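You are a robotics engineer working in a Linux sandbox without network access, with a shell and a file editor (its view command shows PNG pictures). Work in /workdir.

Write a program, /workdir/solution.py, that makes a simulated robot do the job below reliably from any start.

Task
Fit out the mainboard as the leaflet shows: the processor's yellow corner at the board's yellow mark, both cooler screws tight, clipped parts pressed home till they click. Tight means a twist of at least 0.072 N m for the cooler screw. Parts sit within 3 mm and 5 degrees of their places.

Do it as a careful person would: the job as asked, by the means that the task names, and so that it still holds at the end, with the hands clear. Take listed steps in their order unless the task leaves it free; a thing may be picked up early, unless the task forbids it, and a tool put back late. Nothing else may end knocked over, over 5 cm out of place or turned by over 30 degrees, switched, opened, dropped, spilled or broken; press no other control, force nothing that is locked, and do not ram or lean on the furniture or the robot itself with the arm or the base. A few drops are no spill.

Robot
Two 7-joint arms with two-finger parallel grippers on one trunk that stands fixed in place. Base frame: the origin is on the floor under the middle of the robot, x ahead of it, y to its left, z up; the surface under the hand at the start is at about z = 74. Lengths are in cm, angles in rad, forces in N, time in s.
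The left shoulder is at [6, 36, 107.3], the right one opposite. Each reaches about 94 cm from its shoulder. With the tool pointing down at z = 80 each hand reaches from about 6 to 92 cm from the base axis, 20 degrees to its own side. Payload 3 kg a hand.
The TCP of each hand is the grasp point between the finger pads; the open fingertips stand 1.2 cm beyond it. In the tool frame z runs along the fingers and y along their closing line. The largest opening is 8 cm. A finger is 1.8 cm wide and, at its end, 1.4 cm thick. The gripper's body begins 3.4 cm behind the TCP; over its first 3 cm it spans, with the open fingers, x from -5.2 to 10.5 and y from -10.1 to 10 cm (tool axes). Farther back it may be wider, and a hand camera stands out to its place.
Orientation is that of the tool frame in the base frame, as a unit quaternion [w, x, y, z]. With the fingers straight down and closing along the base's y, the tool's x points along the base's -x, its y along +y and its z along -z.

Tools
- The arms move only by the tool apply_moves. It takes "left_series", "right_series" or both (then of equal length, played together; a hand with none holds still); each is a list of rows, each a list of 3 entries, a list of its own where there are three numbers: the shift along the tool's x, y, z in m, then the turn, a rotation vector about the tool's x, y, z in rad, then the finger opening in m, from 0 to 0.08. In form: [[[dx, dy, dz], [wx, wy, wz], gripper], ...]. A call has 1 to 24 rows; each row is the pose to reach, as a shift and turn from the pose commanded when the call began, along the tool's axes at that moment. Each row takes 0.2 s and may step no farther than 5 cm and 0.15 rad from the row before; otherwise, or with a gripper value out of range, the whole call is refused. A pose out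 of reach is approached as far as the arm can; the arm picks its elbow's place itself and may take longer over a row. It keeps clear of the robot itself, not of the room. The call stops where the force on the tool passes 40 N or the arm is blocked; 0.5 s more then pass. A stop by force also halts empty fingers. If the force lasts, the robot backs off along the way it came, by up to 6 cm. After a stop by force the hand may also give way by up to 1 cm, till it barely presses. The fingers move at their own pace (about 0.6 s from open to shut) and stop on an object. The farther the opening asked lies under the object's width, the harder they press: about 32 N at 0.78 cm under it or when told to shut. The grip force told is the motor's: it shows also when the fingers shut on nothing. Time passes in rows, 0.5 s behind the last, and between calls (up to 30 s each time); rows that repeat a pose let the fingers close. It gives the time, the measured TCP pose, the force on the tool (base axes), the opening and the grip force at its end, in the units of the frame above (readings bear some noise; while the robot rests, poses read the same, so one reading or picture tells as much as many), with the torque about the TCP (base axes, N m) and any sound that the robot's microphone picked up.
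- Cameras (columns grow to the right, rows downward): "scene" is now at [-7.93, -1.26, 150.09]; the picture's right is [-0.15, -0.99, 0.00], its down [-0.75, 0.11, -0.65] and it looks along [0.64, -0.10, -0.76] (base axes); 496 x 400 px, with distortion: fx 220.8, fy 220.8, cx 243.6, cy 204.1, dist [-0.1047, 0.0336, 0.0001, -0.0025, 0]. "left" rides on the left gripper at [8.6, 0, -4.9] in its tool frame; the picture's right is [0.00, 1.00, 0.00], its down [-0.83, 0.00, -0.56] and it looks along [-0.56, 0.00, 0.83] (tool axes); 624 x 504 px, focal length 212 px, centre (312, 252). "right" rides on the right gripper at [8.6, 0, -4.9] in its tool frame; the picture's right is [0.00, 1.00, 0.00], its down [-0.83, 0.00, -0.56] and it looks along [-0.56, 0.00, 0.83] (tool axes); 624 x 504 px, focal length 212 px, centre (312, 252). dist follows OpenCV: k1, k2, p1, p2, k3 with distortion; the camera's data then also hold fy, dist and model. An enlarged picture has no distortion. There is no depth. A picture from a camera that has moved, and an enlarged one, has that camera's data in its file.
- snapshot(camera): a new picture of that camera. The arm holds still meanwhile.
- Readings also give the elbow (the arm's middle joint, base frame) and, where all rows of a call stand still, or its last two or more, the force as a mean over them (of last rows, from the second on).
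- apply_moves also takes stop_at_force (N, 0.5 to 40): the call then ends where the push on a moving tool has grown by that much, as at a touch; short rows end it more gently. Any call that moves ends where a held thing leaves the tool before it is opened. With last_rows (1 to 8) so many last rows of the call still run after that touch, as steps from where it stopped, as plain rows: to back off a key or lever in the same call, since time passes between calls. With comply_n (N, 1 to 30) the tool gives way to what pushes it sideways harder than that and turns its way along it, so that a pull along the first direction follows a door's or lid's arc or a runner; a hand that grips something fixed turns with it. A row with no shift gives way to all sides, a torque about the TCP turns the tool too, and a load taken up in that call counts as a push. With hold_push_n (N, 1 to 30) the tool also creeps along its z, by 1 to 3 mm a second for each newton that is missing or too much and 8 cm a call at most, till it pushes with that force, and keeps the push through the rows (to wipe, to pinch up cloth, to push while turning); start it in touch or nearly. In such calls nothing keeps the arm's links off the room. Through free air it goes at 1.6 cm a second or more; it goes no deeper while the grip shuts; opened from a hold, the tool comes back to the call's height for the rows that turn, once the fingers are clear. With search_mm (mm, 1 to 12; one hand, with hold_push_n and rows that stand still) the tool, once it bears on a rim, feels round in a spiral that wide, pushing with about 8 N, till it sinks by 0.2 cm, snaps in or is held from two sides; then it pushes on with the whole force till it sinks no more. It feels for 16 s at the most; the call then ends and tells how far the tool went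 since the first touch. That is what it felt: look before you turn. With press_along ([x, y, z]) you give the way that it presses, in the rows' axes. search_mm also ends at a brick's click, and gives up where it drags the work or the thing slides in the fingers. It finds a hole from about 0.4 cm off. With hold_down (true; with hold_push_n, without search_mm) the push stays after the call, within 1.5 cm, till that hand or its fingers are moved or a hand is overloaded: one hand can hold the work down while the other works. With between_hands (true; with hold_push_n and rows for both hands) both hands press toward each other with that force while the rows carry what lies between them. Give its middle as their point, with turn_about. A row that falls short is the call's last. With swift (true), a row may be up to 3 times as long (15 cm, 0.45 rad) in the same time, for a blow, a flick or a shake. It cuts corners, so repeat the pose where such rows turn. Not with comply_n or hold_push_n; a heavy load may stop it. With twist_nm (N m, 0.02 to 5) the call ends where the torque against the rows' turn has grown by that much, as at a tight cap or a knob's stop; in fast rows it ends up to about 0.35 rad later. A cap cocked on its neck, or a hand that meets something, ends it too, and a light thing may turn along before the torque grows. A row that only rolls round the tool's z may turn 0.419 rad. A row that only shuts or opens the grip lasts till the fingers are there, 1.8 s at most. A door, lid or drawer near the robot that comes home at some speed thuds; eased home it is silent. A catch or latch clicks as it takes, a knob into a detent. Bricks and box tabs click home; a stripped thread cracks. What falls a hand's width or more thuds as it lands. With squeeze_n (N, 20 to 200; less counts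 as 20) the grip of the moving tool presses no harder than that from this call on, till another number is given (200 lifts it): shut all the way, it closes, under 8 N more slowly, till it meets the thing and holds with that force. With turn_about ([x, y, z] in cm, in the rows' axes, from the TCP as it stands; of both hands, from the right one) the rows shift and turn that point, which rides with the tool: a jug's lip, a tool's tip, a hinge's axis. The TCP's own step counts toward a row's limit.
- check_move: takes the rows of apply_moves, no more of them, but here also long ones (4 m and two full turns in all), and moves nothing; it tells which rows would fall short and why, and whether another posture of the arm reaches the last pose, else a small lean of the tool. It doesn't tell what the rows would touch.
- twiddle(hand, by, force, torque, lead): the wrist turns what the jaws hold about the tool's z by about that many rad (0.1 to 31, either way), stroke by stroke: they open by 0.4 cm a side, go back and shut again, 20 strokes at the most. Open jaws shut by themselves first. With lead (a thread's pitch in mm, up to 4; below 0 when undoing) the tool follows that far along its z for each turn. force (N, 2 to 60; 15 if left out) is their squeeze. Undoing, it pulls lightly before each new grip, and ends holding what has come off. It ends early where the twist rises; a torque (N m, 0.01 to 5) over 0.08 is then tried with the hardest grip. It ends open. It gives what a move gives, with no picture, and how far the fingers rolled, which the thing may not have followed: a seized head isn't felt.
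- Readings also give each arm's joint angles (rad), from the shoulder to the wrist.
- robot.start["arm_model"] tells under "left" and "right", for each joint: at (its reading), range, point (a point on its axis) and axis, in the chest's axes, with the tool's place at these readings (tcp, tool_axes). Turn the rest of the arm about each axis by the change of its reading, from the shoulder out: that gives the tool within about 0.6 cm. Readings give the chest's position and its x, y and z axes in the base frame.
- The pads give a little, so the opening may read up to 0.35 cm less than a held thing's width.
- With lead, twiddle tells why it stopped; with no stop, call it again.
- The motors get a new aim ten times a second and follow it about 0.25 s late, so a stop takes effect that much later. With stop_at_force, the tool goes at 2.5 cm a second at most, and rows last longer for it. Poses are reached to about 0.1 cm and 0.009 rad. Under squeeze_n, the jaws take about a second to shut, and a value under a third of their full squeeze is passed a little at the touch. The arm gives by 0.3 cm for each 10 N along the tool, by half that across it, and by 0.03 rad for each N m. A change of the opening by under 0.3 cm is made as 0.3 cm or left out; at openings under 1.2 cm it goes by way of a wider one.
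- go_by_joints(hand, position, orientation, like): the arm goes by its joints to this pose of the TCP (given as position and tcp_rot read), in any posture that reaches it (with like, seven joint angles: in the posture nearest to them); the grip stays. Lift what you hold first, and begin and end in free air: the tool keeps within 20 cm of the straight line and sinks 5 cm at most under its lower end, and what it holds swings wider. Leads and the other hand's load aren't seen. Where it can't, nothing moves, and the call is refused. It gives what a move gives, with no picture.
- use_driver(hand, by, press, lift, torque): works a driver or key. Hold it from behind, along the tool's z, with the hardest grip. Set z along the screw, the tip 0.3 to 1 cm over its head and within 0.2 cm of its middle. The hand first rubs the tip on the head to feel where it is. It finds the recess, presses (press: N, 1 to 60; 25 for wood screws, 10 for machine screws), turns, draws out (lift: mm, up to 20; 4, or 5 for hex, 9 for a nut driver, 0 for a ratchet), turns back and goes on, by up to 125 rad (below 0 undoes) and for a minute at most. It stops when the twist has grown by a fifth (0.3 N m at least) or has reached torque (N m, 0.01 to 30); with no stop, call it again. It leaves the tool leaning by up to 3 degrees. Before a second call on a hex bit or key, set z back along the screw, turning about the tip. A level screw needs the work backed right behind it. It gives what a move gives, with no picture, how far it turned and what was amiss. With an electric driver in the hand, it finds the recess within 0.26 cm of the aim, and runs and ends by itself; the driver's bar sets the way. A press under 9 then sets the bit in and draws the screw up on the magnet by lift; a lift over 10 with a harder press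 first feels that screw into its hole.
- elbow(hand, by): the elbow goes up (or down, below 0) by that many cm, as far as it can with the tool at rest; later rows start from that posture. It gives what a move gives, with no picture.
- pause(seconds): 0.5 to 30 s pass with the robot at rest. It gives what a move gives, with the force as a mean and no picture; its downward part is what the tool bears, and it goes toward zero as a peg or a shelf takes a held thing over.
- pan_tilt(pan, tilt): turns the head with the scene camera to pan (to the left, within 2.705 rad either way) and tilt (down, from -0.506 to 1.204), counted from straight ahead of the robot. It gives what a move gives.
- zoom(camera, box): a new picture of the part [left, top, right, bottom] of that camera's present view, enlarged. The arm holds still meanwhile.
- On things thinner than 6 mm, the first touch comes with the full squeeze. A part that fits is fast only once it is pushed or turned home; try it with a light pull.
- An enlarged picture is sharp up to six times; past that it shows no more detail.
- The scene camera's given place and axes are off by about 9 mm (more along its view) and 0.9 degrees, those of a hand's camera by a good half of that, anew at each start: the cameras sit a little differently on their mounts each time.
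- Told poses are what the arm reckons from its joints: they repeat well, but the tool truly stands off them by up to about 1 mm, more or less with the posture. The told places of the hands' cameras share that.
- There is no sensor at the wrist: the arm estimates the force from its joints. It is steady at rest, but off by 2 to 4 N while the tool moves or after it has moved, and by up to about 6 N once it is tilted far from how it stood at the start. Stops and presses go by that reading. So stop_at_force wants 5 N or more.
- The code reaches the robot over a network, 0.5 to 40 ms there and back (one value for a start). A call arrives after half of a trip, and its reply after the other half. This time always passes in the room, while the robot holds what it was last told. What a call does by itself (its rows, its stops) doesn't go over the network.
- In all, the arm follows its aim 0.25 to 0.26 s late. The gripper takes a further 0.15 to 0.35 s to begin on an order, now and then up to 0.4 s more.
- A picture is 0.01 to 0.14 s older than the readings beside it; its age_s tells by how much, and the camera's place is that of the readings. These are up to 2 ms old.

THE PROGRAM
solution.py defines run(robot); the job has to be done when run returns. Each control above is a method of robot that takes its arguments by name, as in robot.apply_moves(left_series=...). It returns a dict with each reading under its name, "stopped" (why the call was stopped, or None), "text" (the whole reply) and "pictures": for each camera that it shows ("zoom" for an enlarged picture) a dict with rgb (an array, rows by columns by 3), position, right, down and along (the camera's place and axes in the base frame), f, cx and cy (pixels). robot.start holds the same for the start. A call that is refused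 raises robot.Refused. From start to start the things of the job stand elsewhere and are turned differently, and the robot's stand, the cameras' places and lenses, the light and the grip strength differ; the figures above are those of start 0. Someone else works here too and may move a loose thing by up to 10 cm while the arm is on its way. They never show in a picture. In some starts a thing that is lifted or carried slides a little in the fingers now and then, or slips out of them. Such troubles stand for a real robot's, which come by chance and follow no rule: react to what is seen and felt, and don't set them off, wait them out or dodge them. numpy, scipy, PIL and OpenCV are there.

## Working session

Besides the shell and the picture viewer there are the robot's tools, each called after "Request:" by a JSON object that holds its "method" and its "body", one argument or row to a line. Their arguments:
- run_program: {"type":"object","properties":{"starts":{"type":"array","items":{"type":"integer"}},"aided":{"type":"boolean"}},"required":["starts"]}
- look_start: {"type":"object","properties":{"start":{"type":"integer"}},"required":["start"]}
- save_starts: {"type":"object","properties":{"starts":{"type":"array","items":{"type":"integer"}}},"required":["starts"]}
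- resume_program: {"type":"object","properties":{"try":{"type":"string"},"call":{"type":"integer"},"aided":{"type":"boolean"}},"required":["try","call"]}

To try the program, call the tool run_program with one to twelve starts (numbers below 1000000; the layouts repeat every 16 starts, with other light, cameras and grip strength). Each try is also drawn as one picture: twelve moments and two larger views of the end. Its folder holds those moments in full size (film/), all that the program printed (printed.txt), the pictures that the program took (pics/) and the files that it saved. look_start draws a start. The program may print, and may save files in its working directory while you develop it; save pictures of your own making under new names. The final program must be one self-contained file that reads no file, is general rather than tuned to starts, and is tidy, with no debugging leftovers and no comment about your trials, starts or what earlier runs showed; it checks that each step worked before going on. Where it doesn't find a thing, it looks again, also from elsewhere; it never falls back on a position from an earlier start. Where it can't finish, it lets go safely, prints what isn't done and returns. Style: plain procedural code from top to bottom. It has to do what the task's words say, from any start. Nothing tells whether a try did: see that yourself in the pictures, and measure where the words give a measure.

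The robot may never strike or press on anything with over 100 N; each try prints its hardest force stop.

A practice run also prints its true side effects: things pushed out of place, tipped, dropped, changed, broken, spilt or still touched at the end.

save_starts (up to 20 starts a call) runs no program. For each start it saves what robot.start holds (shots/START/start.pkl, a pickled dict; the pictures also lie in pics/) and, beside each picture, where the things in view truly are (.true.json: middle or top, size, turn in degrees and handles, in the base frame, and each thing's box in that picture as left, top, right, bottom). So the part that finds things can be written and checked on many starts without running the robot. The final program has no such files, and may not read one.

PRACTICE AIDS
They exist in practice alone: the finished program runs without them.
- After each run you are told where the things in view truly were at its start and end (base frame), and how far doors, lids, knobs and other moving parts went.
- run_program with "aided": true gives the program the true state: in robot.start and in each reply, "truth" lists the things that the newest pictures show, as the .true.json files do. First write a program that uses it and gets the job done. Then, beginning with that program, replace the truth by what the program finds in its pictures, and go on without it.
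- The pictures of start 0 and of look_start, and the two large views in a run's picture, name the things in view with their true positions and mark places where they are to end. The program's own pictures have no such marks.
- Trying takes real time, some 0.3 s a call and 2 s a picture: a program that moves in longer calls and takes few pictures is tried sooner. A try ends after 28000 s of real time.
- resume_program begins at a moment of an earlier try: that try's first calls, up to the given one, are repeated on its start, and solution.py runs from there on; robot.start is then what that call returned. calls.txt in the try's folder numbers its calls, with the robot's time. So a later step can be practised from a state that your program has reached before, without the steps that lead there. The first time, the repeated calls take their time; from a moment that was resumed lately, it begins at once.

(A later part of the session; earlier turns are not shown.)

View /tmp/a.png

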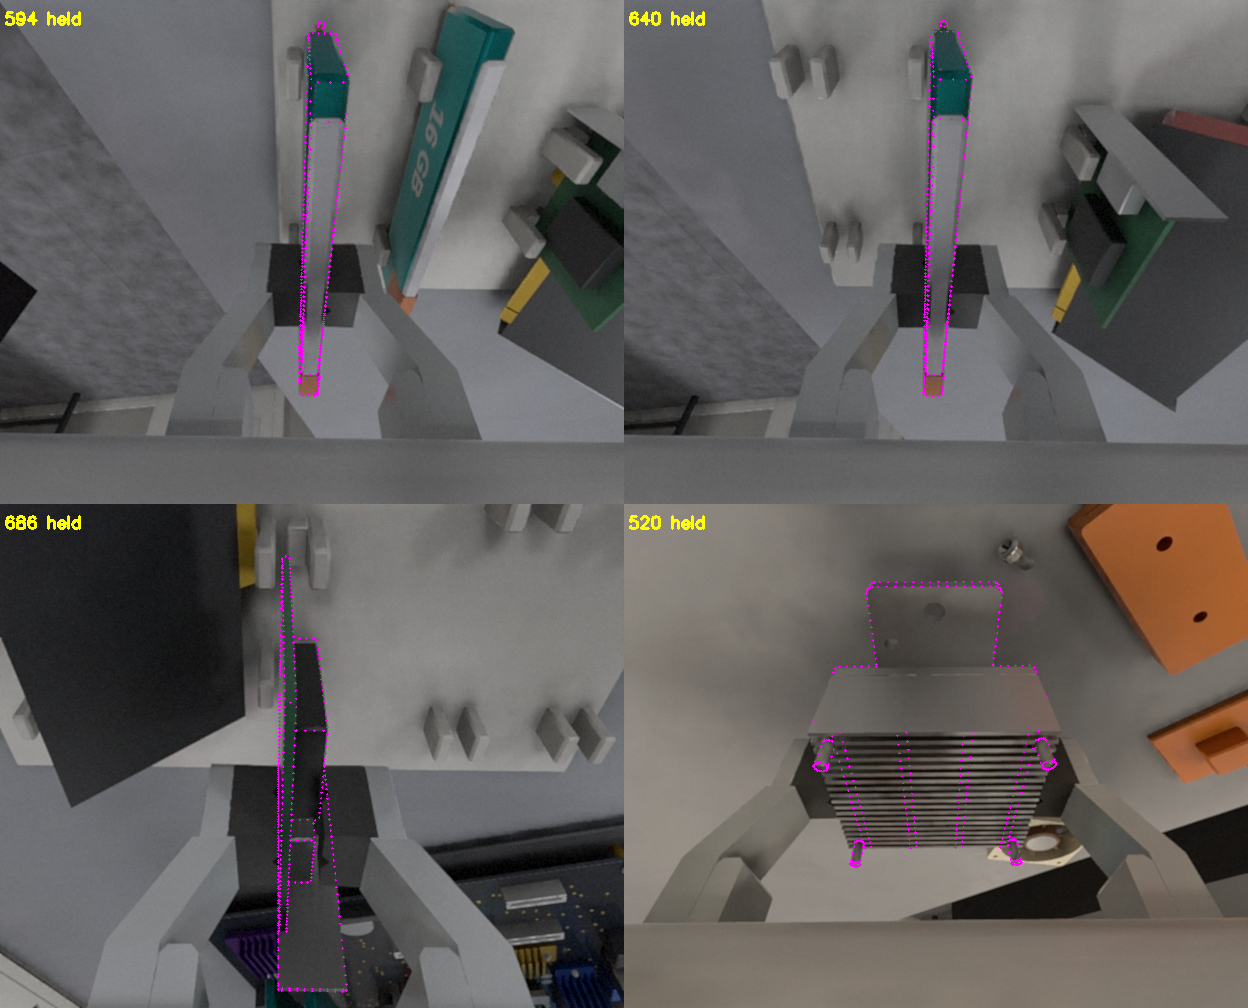

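```bash
cd /workdir && wc -l src/* dev/*.py && ls
```

```text
    81 src/a_base.py
   220 src/b_models.py
    69 src/c1_arm.py
    62 src/c2_clear.py
   207 src/c_move.py
   340 src/d_see.py
    60 src/e_look.py
   167 src/f_find.py
   104 src/f_locate.py
   227 src/g_plan.py
   158 src/h_hold.py
   157 src/i_fit.py
    76 src/j_screws.py
    15 src/k_run.py
    52 dev/ana.py
    55 dev/ba.py
    42 dev/ba2.py
    55 dev/ba3.py
     9 dev/build.py
    25 dev/col.py
    21 dev/e1.py
    11 dev/e2.py
    33 dev/e3.py
     8 dev/e4.py
    24 dev/e5.py
    18 dev/e6.py
     9 dev/e7.py
    31 dev/e8.py
     9 dev/e9.py
    40 dev/hooks.py
    74 dev/lib0.py
    15 dev/mb2.py
    15 dev/mboard.py
    19 dev/mcards.py
    19 dev/md.py
    15 dev/md2.py
    76 dev/meas.py
    10 dev/mh.py
    16 dev/mont.py
    22 dev/mparts.py
    44 dev/off.py
    20 dev/sv.py
    16 dev/t1.py
     9 dev/t2.py
    10 dev/t3.py
    19 dev/t4.py
    16 dev/t5.py
    18 dev/t6.py
    13 dev/t7.py
    25 dev/t8.py
    24 dev/t9.py
    12 dev/truthtab.py
    14 dev/v.py
  2906 total
dev
pics
runs
shots
solution.py
src
start0
```

```bash
cd /workdir && cat src/a_base.py src/b_models.py
```

```text
"""Fits out the mainboard: processor, frame, heat sinks, cooler, screws, fan, memory and cards.

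Lengths are in cm and poses are 4 x 4 matrices in the base frame. Every thing has a model made of
coloured boxes, which is matched to the hand cameras' pictures and is used to keep the hands clear.
"""
from types import SimpleNamespace

import cv2
import numpy as np
from scipy.optimize import least_squares
from scipy.spatial import cKDTree
from scipy.spatial.transform import Rotation

HANDS = ("left", "right")
TABLE = 74.0
S = SimpleNamespace()  # all that is known about the robot and the things


class Trouble(Exception):
    """A step did not work."""


# ---------------------------------------------------------------- poses

def shift(x=0.0, y=0.0, z=0.0):
    pose = np.eye(4)
    pose[:3, 3] = x, y, z
    return pose


def spin(vector):
    pose = np.eye(4)
    pose[:3, :3] = cv2.Rodrigues(np.array(vector, float))[0]
    return pose


def turn(axis, degrees):
    return spin(np.eye(3)["xyz".index(axis)] * np.radians(degrees))


def flat(x, y, z, yaw):
    return shift(x, y, z) @ turn("z", yaw)


def nudge(six):
    """The pose of a shift and a rotation vector."""
    return shift(*six[:3]) @ spin(six[3:6])


def inverse(pose):
    return np.linalg.inv(pose)


def apply(pose, points):
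    return np.asarray(points, float) @ pose[:3, :3].T + pose[:3, 3]


def rotation_vector(pose):
    return Rotation.from_matrix(pose[..., :3, :3]).as_rotvec()


def apart(a, b):
    """The distance and the angle in degrees between two poses."""
    step = inverse(a) @ b
    return np.linalg.norm(step[:3, 3]), np.degrees(np.linalg.norm(rotation_vector(step)))


def heading(pose):
    return np.degrees(np.arctan2(pose[1, 0], pose[0, 0]))


def unit(vectors):
    return vectors / (np.linalg.norm(vectors, axis=-1, keepdims=True) + 1e-12)


def raised(pose, height):
    return shift(z=height) @ pose


DOWN = turn("y", 180)  # fingers down, camera on the robot's side


# ---------------------------------------------------------------- the things

def box(colour, x, y, z, corner=0.0):
    """An upright box with rounded corners; a single number stands for the range -x to x."""
    low, high = np.transpose([r if isinstance(r, tuple) else (-r, r) for r in (x, y, z)])
    return [(colour, (low + high) / 2, (high - low) / 2, corner)]


def rod(colour, radius, bottom, top):
    return box(colour, radius, radius, (bottom, top), radius)


def spot(colour, radius, z):
    """A hole or a round patch in a top face."""
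    return rod(colour, radius, z, z + 0.002)


def at(boxes, xs, ys):
    return [(colour, middle + [x, y, 0], half, corner) for x in np.atleast_1d(xs) for y in np.atleast_1d(ys)
            for colour, middle, half, corner in boxes]


def finned(colour, half_x, half_y, count, fins, top, holes):
    """A heat sink: a plate with two holes and a row of fins that run along y."""
    return (box(colour, half_x, half_y, (0, 0.3), 0.2) + at(spot(None, 0.18, 0.3), *holes)
            + at(box(colour, 0.06, fins[1], (0.3, top)), np.linspace(-1, 1, count) * (fins[0] - 0.06), 0))


def slot(x, y, half_x, half_y):
    return at(box("white", half_x, half_y, (0, 0.7)), x, y)


SHAPES = {
    "board": (
        box("dark", 12.6, 11.1, (-1.6, -1.1)) + box("dark", 11.5, 10, (-0.16, 0))
        + at(box("dark", 2.27, 2.27, (0, 0.3)) + box("gold", 1.7, 1.7, (0.3, 0.302)), -1.4, 4)
        + slot((6.6, 9), 2.8, 0.36, 6.925) + slot(-3.2, -4.4, 4.525, 0.36) + slot(-6.35, -8.8, 1.375, 0.36)
        + at(box(None, 0.7, 0.85, (0, 1.4)), -10.9, (7.6, 2.8, -1.8))
        + at(box(None, 0.7, 0.85, (0, 2.5)), -10.9, (5.2, 0.4))
        + at(box("dark", 0.48, 2.6, (0, 1.25)), 10.8, 2.4) + at(box("dark", 1.3, 0.3, (0, 0.65)), 2, -9.3)
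        + at(rod(None, 0.3, 0, 0.7), -6.9, (7.5, 6.6, 2.1, 1.2)) + at(rod(None, 0.3, 0, 0.7), (3.2, 4.1), 8.8)
        + at(rod(None, 0.3, 0, 0.7), (-2, -1.1, -0.2), -9.3) + at(rod(None, 0.92, 0, 0.35), 2.8, -7.6)
        + at(rod(None, 0.5, 0, 0.96), (-6.1, 3.3), 4)
        + at(rod(None, 0.15, 0, 1.9), 2.3, 5.2) + at(rod(None, 0.15, 0, 1.9), -5.1, 2.8)
        + at(rod(None, 0.15, 0, 0.85), -8.6, (1.7, 7.1)) + at(rod(None, 0.15, 0, 0.85), (-4.2, 1.4), 8.8)
        + at(rod(None, 0.15, 0, 0.85), (-7, -0.2), -1.4) + at(rod(None, 0.15, 0, 0.85), (6.3, 9.7), -6.8)),
    "processor": box("green", 1.875, 1.875, (0, 0.12)) + box(None, 1.575, 1.575, (0.12, 0.44)),
    "frame": (at(box("red", 2.89, 0.262, (0, 0.7)), 0, (-2.628, 2.628))
              + at(box("red", 0.262, 2.89, (0, 0.7)), (-2.628, 2.628), 0)),
    "low sink": finned("green", 3.3, 0.8, 14, (2.4, 0.8), 1.5, ((-2.8, 2.8), 0)),
    "tall sink": finned("blue", 1.1, 3.2, 6, (1.1, 2.3), 2.2, (0, (-2.7, 2.7))),
    "drive sink": finned("gold", 3.9, 1.1, 17, (3, 1.1), 1.0, ((-3.4, 3.4), 0)),
    "chipset sink": finned("purple", 2.2, 1.8, 7, (1.3, 1.8), 1.2, ((-1.7, 1.7), 0)),
    "cooler": (
        box(None, 1.7, 1.7, (0, 0.28)) + box("grey", 5.4, 1.7, (0.28, 0.58), 0.2)
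        + box("grey", 2.9, 2.9, (0.58, 0.93))
        + at(box("busy", 0.06, 2.9, (0.93, 3)), np.linspace(-2.84, 2.84, 19), 0)
        + at(rod(None, 0.15, 3, 3.6), (-2.5, 2.5), (-2.5, 2.5)) + at(spot(None, 0.27, 0.58), (-4.7, 4.7), 0)
        + at(spot(None, 0.18, 0.58), 3.7, 1.2) + at(spot(None, 0.18, 0.58), -3.7, -1.2)),
    "fan": (box("white", 3, 3, (0, 1.5), 0.3) + spot("brown", 2.82, 1.5) + spot(None, 1.05, 1.502)
            + at(spot(None, 0.18, 1.5), (-2.5, 2.5), (-2.5, 2.5))),
    "screw": rod("busy", 0.16, 0, 0.1) + rod("busy", 0.225, 0.1, 1) + rod("busy", 0.45, 1, 1.33)
             + rod("busy", 0.36, 1.33, 1.4),
    "memory": (box("gold", 0.07, 6.665, (0, 0.55)) + box("teal", 0.31, 6.55, (0.55, 3.3))
               + box("white", 0.29, (-5.9, 4.5), (3.3, 3.45)) + box("orange", 0.35, (4.5, 6.5), (2, 3.5))),
    "network card": (
        box("gold", 1.11, 0.08, (0, 0.56)) + box("green", (-2.54, 4.5), 0.08, (0.56, 5))
        + box(None, (-2.66, -2.54), (-1.3, 0.1), (0.46, 6)) + box("dark", (0.5, 3.07), (-0.68, -0.08), (1.6, 4.2))
        + box(None, (-2.45, -0.64), (-0.68, -0.08), (2.35, 3.97))),
    "video card": (
        box("gold", 4.26, 0.08, (0, 0.54)) + box("dark", (-5.71, 9.29), 0.08, (0.54, 6.33))
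        + box("red", (-5.45, 9), (-1.93, -0.08), (0.82, 6.1))
        + box(None, (-5.83, -5.71), (-2.05, 0.08), (0.2, 6.75))),
    "rest": box("orange", 2.8, 2.8, (0, 0.4)) + box(None, 1.3, 1.3, (0.4, 1.5)),
    "block": box("orange", 4, 1.8, (0, 1.4), 0.2) + at(spot(None, 0.245, 1.4), (-1.8, 1.8), 0),
    "holder": (
        box("white", 8.77, 11.75, (0, 0.58))
        + at(box("white", 0.6, 0.23, (0.58, 2.8)), (-4, 4), (6.35, 9))
        + at(box("white", 0.5, 0.9, (0.58, 1.4)), (-4, 4), 7.5)
        + at(box("white", 0.6, 0.23, (0.58, 2.8)), (-2.4, 2), (-0.35, 1.05))
        + at(box("white", 0.65, 0.23, (0.58, 2.2)), (-5.4, 3.4), (-11.02, -9.78, -6.62, -5.38))),
    "leaflet": box("paper", (0, 0.3), 21, (0, 30)),
    "stand": (box("wood", 9.5, 3.5, (0, 6.9), 0.4) + at(spot(None, 0.45, 6.9), 4.2, 0)
              + at(rod("blue", 1.35, 9.5, 19.4), -4.2, 0)),
    "driver": (rod(None, 0.08, 0, 0.7) + rod(None, 0.3, 0.7, 9.3) + rod("dark", 1.4, 9.3, 11.5)
               + box("red", 0.4, (-3.05, 0), (9.8, 10.55)) + box("orange", 2.1, 2.1, (11.5, 21.7), 0.6)
               + at(box("dark", 0.015, 1.28, (12.57, 18.97)), (-2.1, 2.1), 0)),
}

# The gold dots that are printed on the board, in tenths of a mm.
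DOTS = np.array([pair.split(",") + [0] for pair in """
@DOTS@
    """.split()], float) / 100


def within(points, boxes):
    """Which points lie in one of the boxes."""
    _, middles, halves, corners = map(np.array, zip(*boxes))
    beyond = np.abs(points[:, None] - middles) - halves
    sideways = np.linalg.norm(np.maximum(beyond[..., :2] + corners[:, None], 0), axis=-1)
    return ((sideways <= corners) & (beyond[..., 2] < 0)).any(1)


def spaced(half, step):
    count = max(1, round(2 * half / step))
    return ((np.arange(count) + 0.5) / count * 2 - 1) * half


def samples_of(middle, half, corner, step):
    """Points on a box's edges, as (point, normal, other normal, rounded), and on its faces, with normals."""
    rim, edges, faces, up = [], [], [], np.eye(3)[2]
    for quarter in range(4):
        sign = np.array([(1, 1), (-1, 1), (-1, -1), (1, -1)][quarter] + (0,))
        out, onward = turn("z", 90 * quarter)[:3, :2].T
        straight = half @ np.abs(onward) - corner
        rim += [(out * half + onward * s, out) for s in spaced(straight, step) if straight > 1e-6]
        pivot = sign * (half - corner)
        if corner:
            normals = [out * np.cos(a) + onward * np.sin(a) for a in np.linspace(0, np.pi / 2, 7)]
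            rim += [(pivot + corner * unit(a + b), unit(a + b)) for a, b in zip(normals, normals[1:])]
            uprights = [(pivot + corner * unit(a + b), a, b, True) for a, b in zip(normals, normals[1:])]
        else:
            uprights = [(pivot, out, onward, False)]
        edges += [(p + z * up, a, b, rounded) for p, a, b, rounded in uprights
                  for z in spaced(half[2], step) if half[2] > 0.07]
    for side in (up, -up) if half[2] > 0.01 else (up,):
        edges += [(p + side * half, side, normal, False) for p, normal in rim]
        faces += [(np.array([x, y, side[2] * half[2]]), side) for x in spaced(half[0], step)
                  for y in spaced(half[1], step)
                  if np.hypot(*np.maximum(np.abs([x, y]) - half[:2] + corner, 0)) <= corner]
    faces += [(p + z * up, normal) for p, normal in rim for z in spaced(half[2], step) if half[2] > 0.01]
    return [(middle + p, *rest) for p, *rest in edges], [(middle + p, normal) for p, normal in faces]


def build_model(boxes):
    """The outer edges, coloured faces and solid boxes of a shape."""
    solids = [b for b in boxes if b[2][2] > 0.01]
    low = np.min([middle - half for _, middle, half, _ in solids], 0)
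    high = np.max([middle + half for _, middle, half, _ in solids], 0)
    radius = np.linalg.norm(high - low) / 2
    edges, faces = [], []
    for colour, middle, half, corner in boxes:
        on_edges, on_faces = samples_of(middle, half, corner, max(0.06, radius / 30))
        edges += on_edges[::7 if colour and half[0] < 0.065 else 1]  # fins are easily mistaken for each other
        faces += [(p, normal, COLOURS.index(colour)) for p, normal in on_faces if colour]
    point, one, other, rounded = map(np.array, zip(*edges))
    buried = within(point + 0.01 * unit(one + other), solids)
    for a, b in ((one, other), (other, one)):
        buried |= within(point + 0.01 * (a - b), solids) & ~rounded
    model = SimpleNamespace(middle=(low + high) / 2, half=(high - low) / 2, radius=radius)
    model.edge, model.one, model.other, model.rounded = (a[~buried] for a in (point, one, other, rounded))
    model.tangent = unit(np.cross(model.one, model.other))
    point, normal, colour = map(np.array, zip(*faces))
    bare = ~within(point + 0.001 * normal, boxes)
    model.face, model.normal, model.colour = point[bare], normal[bare], colour[bare]
    model.boxes = (np.array([shift(*b[1]) for b in solids]), np.array([b[2] for b in solids]))
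    model.cores = (model.boxes[0], np.array([b[2] - 0.3 * b[3] * np.array([1, 1, 0]) for b in solids]))
    add_sketch(model)
    return model


def add_sketch(model):
    """Adds a few of the model's points, and from which of the SIGHTS each one can be seen."""
    random = np.random.default_rng(0)
    edges = random.permutation(len(model.edge))[:1500]
    faces = random.permutation(len(model.face))[:1000]
    eyes = model.middle + SIGHTS * (15 + 2 * model.radius)
    edges_seen = np.array([visible_edges(model, eye, model.cores, edges) for eye in eyes])
    faces_seen = np.array([visible_faces(model, eye, model.cores, faces) for eye in eyes])
    model.sketch = [(edges[np.argsort(~e, kind="stable")[:min(e.sum(), 160)]],
                     faces[np.argsort(~f, kind="stable")[:min(f.sum(), 100)]])
                    for e, f in zip(edges_seen, faces_seen)]


def covered(points, eye, boxes):
    """Which points are hidden from the eye by one of the boxes, given as poses and half sizes."""
    poses, halves = boxes
    hidden = np.zeros(len(points), bool)
    for pose, half in zip(poses, halves):
        start = (points - pose[:3, 3]) @ pose[:3, :3]
        way = (eye - pose[:3, 3]) @ pose[:3, :3] - start + 1e-9
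        a, b = (-half - start) / way, (half - start) / way
        enter, leave = np.minimum(a, b).max(1), np.maximum(a, b).min(1)
        hidden |= (enter < leave) & (leave > 0) & (enter < 1)
    return hidden


def visible_edges(model, eye, boxes, chosen=slice(None)):
    point, one, other = model.edge[chosen], model.one[chosen], model.other[chosen]
    a, b = ((eye - point) * one).sum(1) > 0, ((eye - point) * other).sum(1) > 0
    seen = np.where(model.rounded[chosen], a != b, a | b)
    seen[seen] = ~covered((point + 0.015 * (one + other))[seen], eye, boxes)
    return seen


def visible_faces(model, eye, boxes, chosen=slice(None)):
    point, normal = model.face[chosen], model.normal[chosen]
    facing = (unit(eye - point) * normal).sum(1)
    seen = facing > np.random.default_rng(0).random(len(point))  # slanted faces count less
    seen[seen] = ~covered((point + 0.01 * normal)[seen], eye, boxes)
    return seen


def sphere_points(count):
    z = spaced(1, 2 / count)
    angle = np.arange(count) * np.pi * (3 - np.sqrt(5))
    return np.column_stack([np.sqrt(1 - z * z) * np.cos(angle), np.sqrt(1 - z * z) * np.sin(angle), z])


SIGHTS = sphere_points(120)
HUES = dict(red=2, orange=20, brown=25, wood=35, gold=43, green=128, teal=173, blue=-137, purple=-94)
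COLOURS = list(HUES) + ["dark", "white", "paper", "grey", "busy"]


def model_of(name):
    kind = name.rstrip(" 12")
    if kind not in S.models:
        S.models[kind] = build_model(SHAPES[kind])
    return S.models[kind]
```

```bash
cd /workdir && cat src/c1_arm.py src/c2_clear.py src/c_move.py
```

```text
# ---------------------------------------------------------------- the arms

def forward(hand, angles):
    """For rows of joint angles: the tool's poses, and a point on each joint's axis, and the axes."""
    arm = S.arms[hand]
    poses, points, axes = np.tile(S.chest, (len(angles), 1, 1)), [], []
    for point, axis, angle in zip(np.array(arm["point"]), unit(np.array(arm["axis"])), (angles - arm["at"]).T):
        points.append(poses[:, :3, :3] @ point + poses[:, :3, 3])
        axes.append(poses[:, :3, :3] @ axis)
        joint = np.tile(np.eye(4), (len(angles), 1, 1))
        joint[:, :3, :3] = Rotation.from_rotvec(angle[:, None] * axis).as_matrix()
        joint[:, :3, 3] = point - joint[:, :3, :3] @ point
        poses = poses @ joint
    end = shift(*arm["tcp"])
    end[:3, :3] = Rotation.from_matrix(np.transpose(arm["tool_axes"])).as_matrix()
    return poses @ end, np.stack(points, 1), np.stack(axes, 1)


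def jacobian(poses, points, axes):
    return np.concatenate([np.cross(axes, poses[:, None, :3, 3] - points) / 50, axes], 2).transpose(0, 2, 1)


def side_of(hand):
    return 1 if hand == "left" else -1


def other_hand(hand):
    return HANDS[hand == "left"]


def shoulder(hand):
    return apply(S.chest, S.arms[hand]["point"][0])


def outward(hand, point):
    """The direction from the shoulder to the point, in degrees."""
    x, y = (np.asarray(point)[..., :2] - shoulder(hand)[:2]).T
    return np.degrees(np.arctan2(y, x))


def yaw_of(poses):
    """The tool's turn about its own z, apart from its lean; 0 with the camera on the robot's side."""
    turned = poses[..., :3, :3] @ DOWN[:3, :3]
    return np.degrees(np.arctan2(turned[..., 1, 0] - turned[..., 0, 1], turned[..., 0, 0] + turned[..., 1, 1]))


def postures(hand, goals):
    """Joint angles with the elbow up for each goal, and how far they are from their limits (below 0: too far)."""
    goals = np.asarray(goals)
    low, high = np.transpose(S.arms[hand]["range"])
    low[3] = 0.45  # the arm is fully stretched here
    bearing = np.radians(outward(hand, goals[:, :3, 3] - 20 * goals[:, :3, 2]))
    angles = np.tile([0, 0.5, 0, 1.8, 0, 0.9, 0.0], (len(goals), 1))
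    angles[:, 0] = -side_of(hand) * bearing
    angles[:, 6] = side_of(hand) * (np.radians(yaw_of(goals)) - bearing)
    for _ in range(30):
        poses, points, axes = forward(hand, angles)
        miss = np.hstack([(goals - poses)[:, :3, 3] / 50, rotation_vector(goals @ inverse(poses))])
        slopes = np.delete(jacobian(poses, points, axes), 2, 2)
        step = np.linalg.solve(slopes.transpose(0, 2, 1) @ slopes + 2e-4 * np.eye(6),
                               slopes.transpose(0, 2, 1) @ miss[..., None])[..., 0]
        angles += np.insert(step * (0.4 / np.maximum(np.abs(step).max(1), 0.4))[:, None], 2, 0, 1)
        angles[:, :6] = angles[:, :6].clip(low[:6], high[:6])
    centre = (low[6] + high[6]) / 2
    angles[:, 6] = (angles[:, 6] - centre + np.pi) % (2 * np.pi) + centre - np.pi
    room = np.minimum(angles - low, high - angles).min(1)
    room = np.minimum(room, np.maximum(angles[:, 5] - 0.02, 0.05))  # the wrist is awkward when it is straight
    return angles, np.minimum(room, 1) - 30 * np.maximum(np.linalg.norm(miss, axis=1) - 0.001, 0) - 0.01

# ---------------------------------------------------------------- keeping clear

def hand_boxes(opening):
    """The fingers, the gripper and its camera in the tool's frame, as poses and half sizes."""
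    parts = []
    for side in (-1, 1):
        for half, thick, z in ((0.9, 1.45, (-0.6, 1.2)), (1.05, 2.0, (-1.4, -0.6)), (1.05, 2.7, (-3.4, -1.4))):
            parts += at(box(None, half, thick / 2, z), 0, side * (opening + thick) / 2)
    parts += (box(None, 3.15, 10.15, (-10.5, -3.4)) + box(None, (-5.3, -3), 1.8, (-10, -4.2))
              + box(None, (6.5, 10.6), 1.6, (-9, -3.4)) + box(None, (3, 6.5), 1.8, (-10.5, -6))
              + box(None, 5, 5, (-21, -10.5)))
    return np.array([shift(*part[1]) for part in parts]), np.array([part[2] for part in parts])


def boxes_of(name):
    return placed(model_of(name).boxes, S.things[name])


def obstacles(*left_out):
    held = [load[0] for load in S.held.values() if load]
    return joined(placed(hand_boxes(8), shift(z=-100)),
                  *[boxes_of(name) for name in S.things if name not in left_out and name not in held])


def gaps(poses, own, others, floor=TABLE):
    """For each pose, the least gap of the boxes that it carries to the others and the table, up to 3 cm."""
    moved = np.asarray(poses)[:, None] @ own[0]
    reach = (np.abs(moved[..., :3, :3]) @ own[1][..., None])[..., 0]
    least = np.minimum((moved[..., 2, 3] - reach[..., 2]).min(1) - floor, 3)
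    other_reach = (np.abs(others[0][:, :3, :3]) @ others[1][..., None])[..., 0]
    near = np.ones(moved.shape[:2] + (len(other_reach),), bool)
    for k in range(3):
        near &= np.abs(moved[..., k, 3, None] - others[0][:, k, 3]) < reach[..., k, None] + other_reach[:, k] + 3
    pairs = np.argwhere(near)
    for first in range(0, len(pairs), 20000):
        pose, mine, other = pairs[first:first + 20000].T
        a, b = moved[pose, mine, :3, :3].transpose(0, 2, 1), others[0][other, :3, :3].transpose(0, 2, 1)
        axes = unit(np.concatenate([a, b, np.cross(a[:, :, None], b[:, None]).reshape(-1, 9, 3)], 1))
        apart_ = np.abs(axes @ (moved[pose, mine, :3, 3] - others[0][other, :3, 3])[..., None])
        apart_ -= np.abs(axes @ a.transpose(0, 2, 1)) @ own[1][mine, :, None]
        apart_ -= np.abs(axes @ b.transpose(0, 2, 1)) @ others[1][other, :, None]
        apart_[np.linalg.norm(axes, axis=2) < 0.5] = -np.inf
        np.minimum.at(least, pose, apart_.max((1, 2)))
    return least


def arm_gaps(hand, angles):
    """The least gap of the wrist and the forearm to the things."""
    points = forward(hand, angles)[1]
    cube = (np.eye(4)[None], np.full((1, 3), 6.5))
    places = [shift(*(p[5] + share * (p[3] - p[5]))) for p in points for share in (0, 0.3, 0.6)]
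    return gaps(places, cube, obstacles()).reshape(-1, 3).min(1)


def carried(hand):
    """The boxes of the hand and of what it holds, in the tool's frame."""
    boxes = hand_boxes(S.opening[hand] if not S.held[hand] else width(hand))
    if S.held[hand]:
        name, grip = S.held[hand]
        boxes = joined(boxes, placed((shift(*model_of(name).middle)[None], model_of(name).half[None]), grip))
    return boxes

# ---------------------------------------------------------------- moving

def call(name, **arguments):
    reply = getattr(S.robot, name)(**arguments)
    S.calls += 1  #dbg
    if "left_position" in reply:
        S.reading, S.resting = reply, name == "pause"
    S.sounds += " ".join(line for line in reply["text"].splitlines() if line.startswith("heard"))
    if "heard" in reply["text"] or reply["stopped"]:  #dbg
        print("   ", name, brief(reply, arguments))  #dbg
    return reply


def rest():
    """Lets the arms come to rest."""
    if not S.resting:
        call("pause", seconds=0.5)


def tool(hand):
    w, x, y, z = S.reading[hand + "_tcp_rot"]
    pose = shift(*S.reading[hand + "_position"])
    pose[:3, :3] = Rotation.from_quat([x, y, z, w]).as_matrix()
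    return pose


def joints(hand):
    return np.array(S.reading[hand + "_joint angles"], float)


def width(hand):
    return S.reading[hand + "_grip_width"]


def rows(hand, poses):
    """The rows for these poses. Tiny turns are left out, as every turn ends with an error of its own."""
    steps = inverse(S.aim[hand]) @ np.array(poses)
    turns = rotation_vector(steps)
    turns *= np.linalg.norm(turns, axis=1).max() > 0.004
    S.aim[hand] = S.aim[hand] @ nudge(np.append(steps[-1, :3, 3], turns[-1]))
    return [[(step[:3, 3] / 100).tolist(), vector.tolist(), S.opening[hand] / 100]
            for step, vector in zip(steps, turns)]


def review_aim(hand, trust):
    """Draws the reckoning of the commanded pose toward the measured one."""
    distance, angle = apart(S.aim[hand], tool(hand))
    step = inverse(S.aim[hand]) @ tool(hand)
    shares = np.repeat([1 if distance > 0.15 else 1 - trust, 1 if angle > 0.9 else 0.25], 3)
    S.aim[hand] = S.aim[hand] @ nudge(shares * np.append(step[:3, 3], rotation_vector(step)))


def line(start, goal, step=4.0, angle=7.5):
    """The poses on the straight way from start to goal, without the first."""
    distance, degrees = apart(start, goal)
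    count = max(1, int(np.ceil(max(distance / step, degrees / angle))))
    vector = rotation_vector(inverse(start) @ goal)
    way = goal[:3, 3] - start[:3, 3]
    return [shift(*way * k / count) @ start @ spin(vector * k / count) for k in range(1, count + 1)]


def follow(hand, poses, **options):
    """Moves through the poses and gives the last reply; ends early at a stop."""
    for first in range(0, len(poses), 24):
        reply = call("apply_moves", **{hand + "_series": rows(hand, poses[first:first + 24])}, **options)
        short = apart(tool(hand), S.aim[hand])[0] > 1.5
        review_aim(hand, 0 if reply["stopped"] or "hold_push_n" in options else 0.65)
        if reply["stopped"] or short:
            break
    check_hold(hand, reply["stopped"] and "stop_at_force" not in options)
    return reply


def check_hold(hand, doubtful):
    """Raises Trouble if the fingers have lost what they held; it is then taken to lie under them."""
    if S.held[hand] and S.opening[hand] == 0:
        if doubtful:
            call("pause", seconds=1.0)
        if width(hand) < 0.08:
            (name, grip), S.held[hand] = S.held[hand], None
            S.fallen[name] = tool(hand) @ grip
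            raise Trouble(f"the {name} has slipped out of the fingers")


def move(hand, goal, step=4.0, **options):
    return follow(hand, line(S.aim[hand], goal, step), **options)


def stay(hand, count=1, **options):
    return follow(hand, [S.aim[hand]] * count, **options)


def sweep(start, goal, extra, step=4.0, angle=7.0):
    """The poses on a straight way on which yaw and lean change evenly, with extra degrees of yaw."""
    yaws = np.array([yaw_of(start), yaw_of(goal)])
    leans = [rotation_vector(pose @ inverse(turn("z", yaw) @ DOWN)) for pose, yaw in zip((start, goal), yaws)]
    change = (yaws[1] - yaws[0] + 180) % 360 - 180 + extra
    way = goal[:3, 3] - start[:3, 3]
    turning = abs(change) + np.degrees(np.linalg.norm(leans[1] - leans[0]))
    count = max(1, int(np.ceil(max(np.linalg.norm(way) / step, turning / angle))))
    return [shift(*(start[:3, 3] + k * way)) @ spin(leans[0] + k * (leans[1] - leans[0]))
            @ turn("z", yaws[0] + k * change) @ DOWN for k in np.arange(1, count + 1) / count]


def lifted(hand, pose, height):
    """The pose at this height, drawn in toward the shoulder if it is far out."""
    way = pose[:3, 3] - 20 * pose[:3, 2] - shoulder(hand)
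    back = min(max(np.hypot(*way[:2]) - 70, 0), 0.7 * (height - pose[2, 3]))
    return shift(*-back * unit(way[:2]), height - pose[2, 3]) @ pose


def route(hand, start, goal, others):
    """The lowest way to the goal that the arm can go and that keeps clear; None if there is none."""
    own = carried(hand)
    ends = gaps([start, goal], own, others)
    base = max(start[2, 3], goal[2, 3])
    ready = shift(55, 22 * side_of(hand)) @ DOWN
    for detour in (False, True):
        for height in [base + rise for rise in (0, 3, 7, 12, 19, 28) if base + rise < 116]:
            first, last = lifted(hand, start, height), lifted(hand, goal, height)
            via = [raised(ready, max(height, 92))] if detour else []
            for extra in (0, 360, -360):
                way = line(start, first) if height > start[2, 3] else []
                for a, b in zip([first] + via, via + [last]):
                    way += sweep(a, b, extra if b is last else 0)
                way += line(last, goal) if height > goal[2, 3] else []
                if len(way) > 110:
                    continue
                fine = np.array([p for a, b in zip([start] + way, way) for p in line(a, b, 1.5, 4)])
                leeway = [end + 0.3 * np.linalg.norm(fine[:, :2, 3] - pose[:2, 3], axis=1) - 0.15
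                          for end, pose in zip(ends, (start, goal))]
                if (gaps(fine, own, others) < np.minimum(np.min(leeway, 0), 1.5)).any():
                    continue
                angles, room = postures(hand, [start] + way)
                angles[0, 6] = joints(hand)[6] if abs(angles[0, 6] - joints(hand)[6]) > 3 else angles[0, 6]
                if (room[2:] > -0.02).all() and np.abs(np.diff(angles[:, 6])).max() < 2.5 \
                        and (arm_gaps(hand, angles) > 0).all():
                    return way
    return None


def all_but(hand):
    """The boxes of all that this hand could run into."""
    other = other_hand(hand)
    return joined(obstacles(), placed(carried(other), tool(other)))


def unwind(hand):
    """Brings the arm back to its elbow-up posture, with the tool where it is."""
    (best,), (room,) = postures(hand, [tool(hand)])
    now, aim = joints(hand), S.aim[hand]
    best[6] += 2 * np.pi * np.round((now[6] - best[6]) / (2 * np.pi))
    if np.abs(best - now).max() < 0.45 or room < -0.1:
        return
    way = forward(hand, np.linspace(now, best, 15))[0]
    if min(best[1], now[1]) > 0.3:
        call("elbow", hand=hand, by=30)
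    elif gaps(way, carried(hand), all_but(hand)).min() > 1.5:
        x, y, z, w = Rotation.from_matrix(aim[:3, :3]).as_quat()
        try:
            call("go_by_joints", hand=hand, position=aim[:3, 3].tolist(), orientation=[w, x, y, z], like=best.tolist())
        except S.robot.Refused as refusal:
            print("refused", refusal)  #dbg
    print("unwind", hand, now.round(2), best.round(2), joints(hand).round(2), six(inverse(aim) @ tool(hand)))  #dbg
    review_aim(hand, 0)


def travel(hand, goal, alone=True):
    """Takes the hand to the goal round all that is in the way; alone, the other hand is parked first."""
    if alone:
        park(other_hand(hand))
    for _ in range(3):
        way = route(hand, S.aim[hand], goal, all_but(hand))
        if way is None:
            raise Trouble(f"the {hand} hand has no clear way")
        for piece in np.array_split(way, -(-len(way) // 14)):
            unwind(hand)
            if follow(hand, piece)["stopped"] or apart(tool(hand), piece[-1])[0] > 1.5:
                break
        distance, angle = apart(tool(hand), goal)
        if distance < 0.5 and angle < 1.5:
            return
        print("TRAVEL short", distance, angle, S.reading["stopped"], joints(hand))  #dbg
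    raise Trouble(f"the {hand} hand does not get there")


def settle(hand, goal, tolerance=0.05):
    """Moves to a goal nearby and corrects what is left; the height matters less."""
    for _ in range(4):
        miss = (tool(hand) - goal)[:3, 3] * [1, 1, 0.6]
        if np.linalg.norm(miss) < tolerance and apart(tool(hand), goal)[1] < 9 * tolerance:
            break
        if move(hand, goal, 2.0)["stopped"]:
            break
        rest()


def set_fingers(hand, opening, **options):
    S.opening[hand] = float(np.clip(opening, 0, 8))
    return stay(hand, **options)


def park(hand):
    goal = shift(48, 52 * side_of(hand), 106) @ DOWN
    if apart(tool(hand), goal)[0] > 3:
        travel(hand, goal, alone=False)
```

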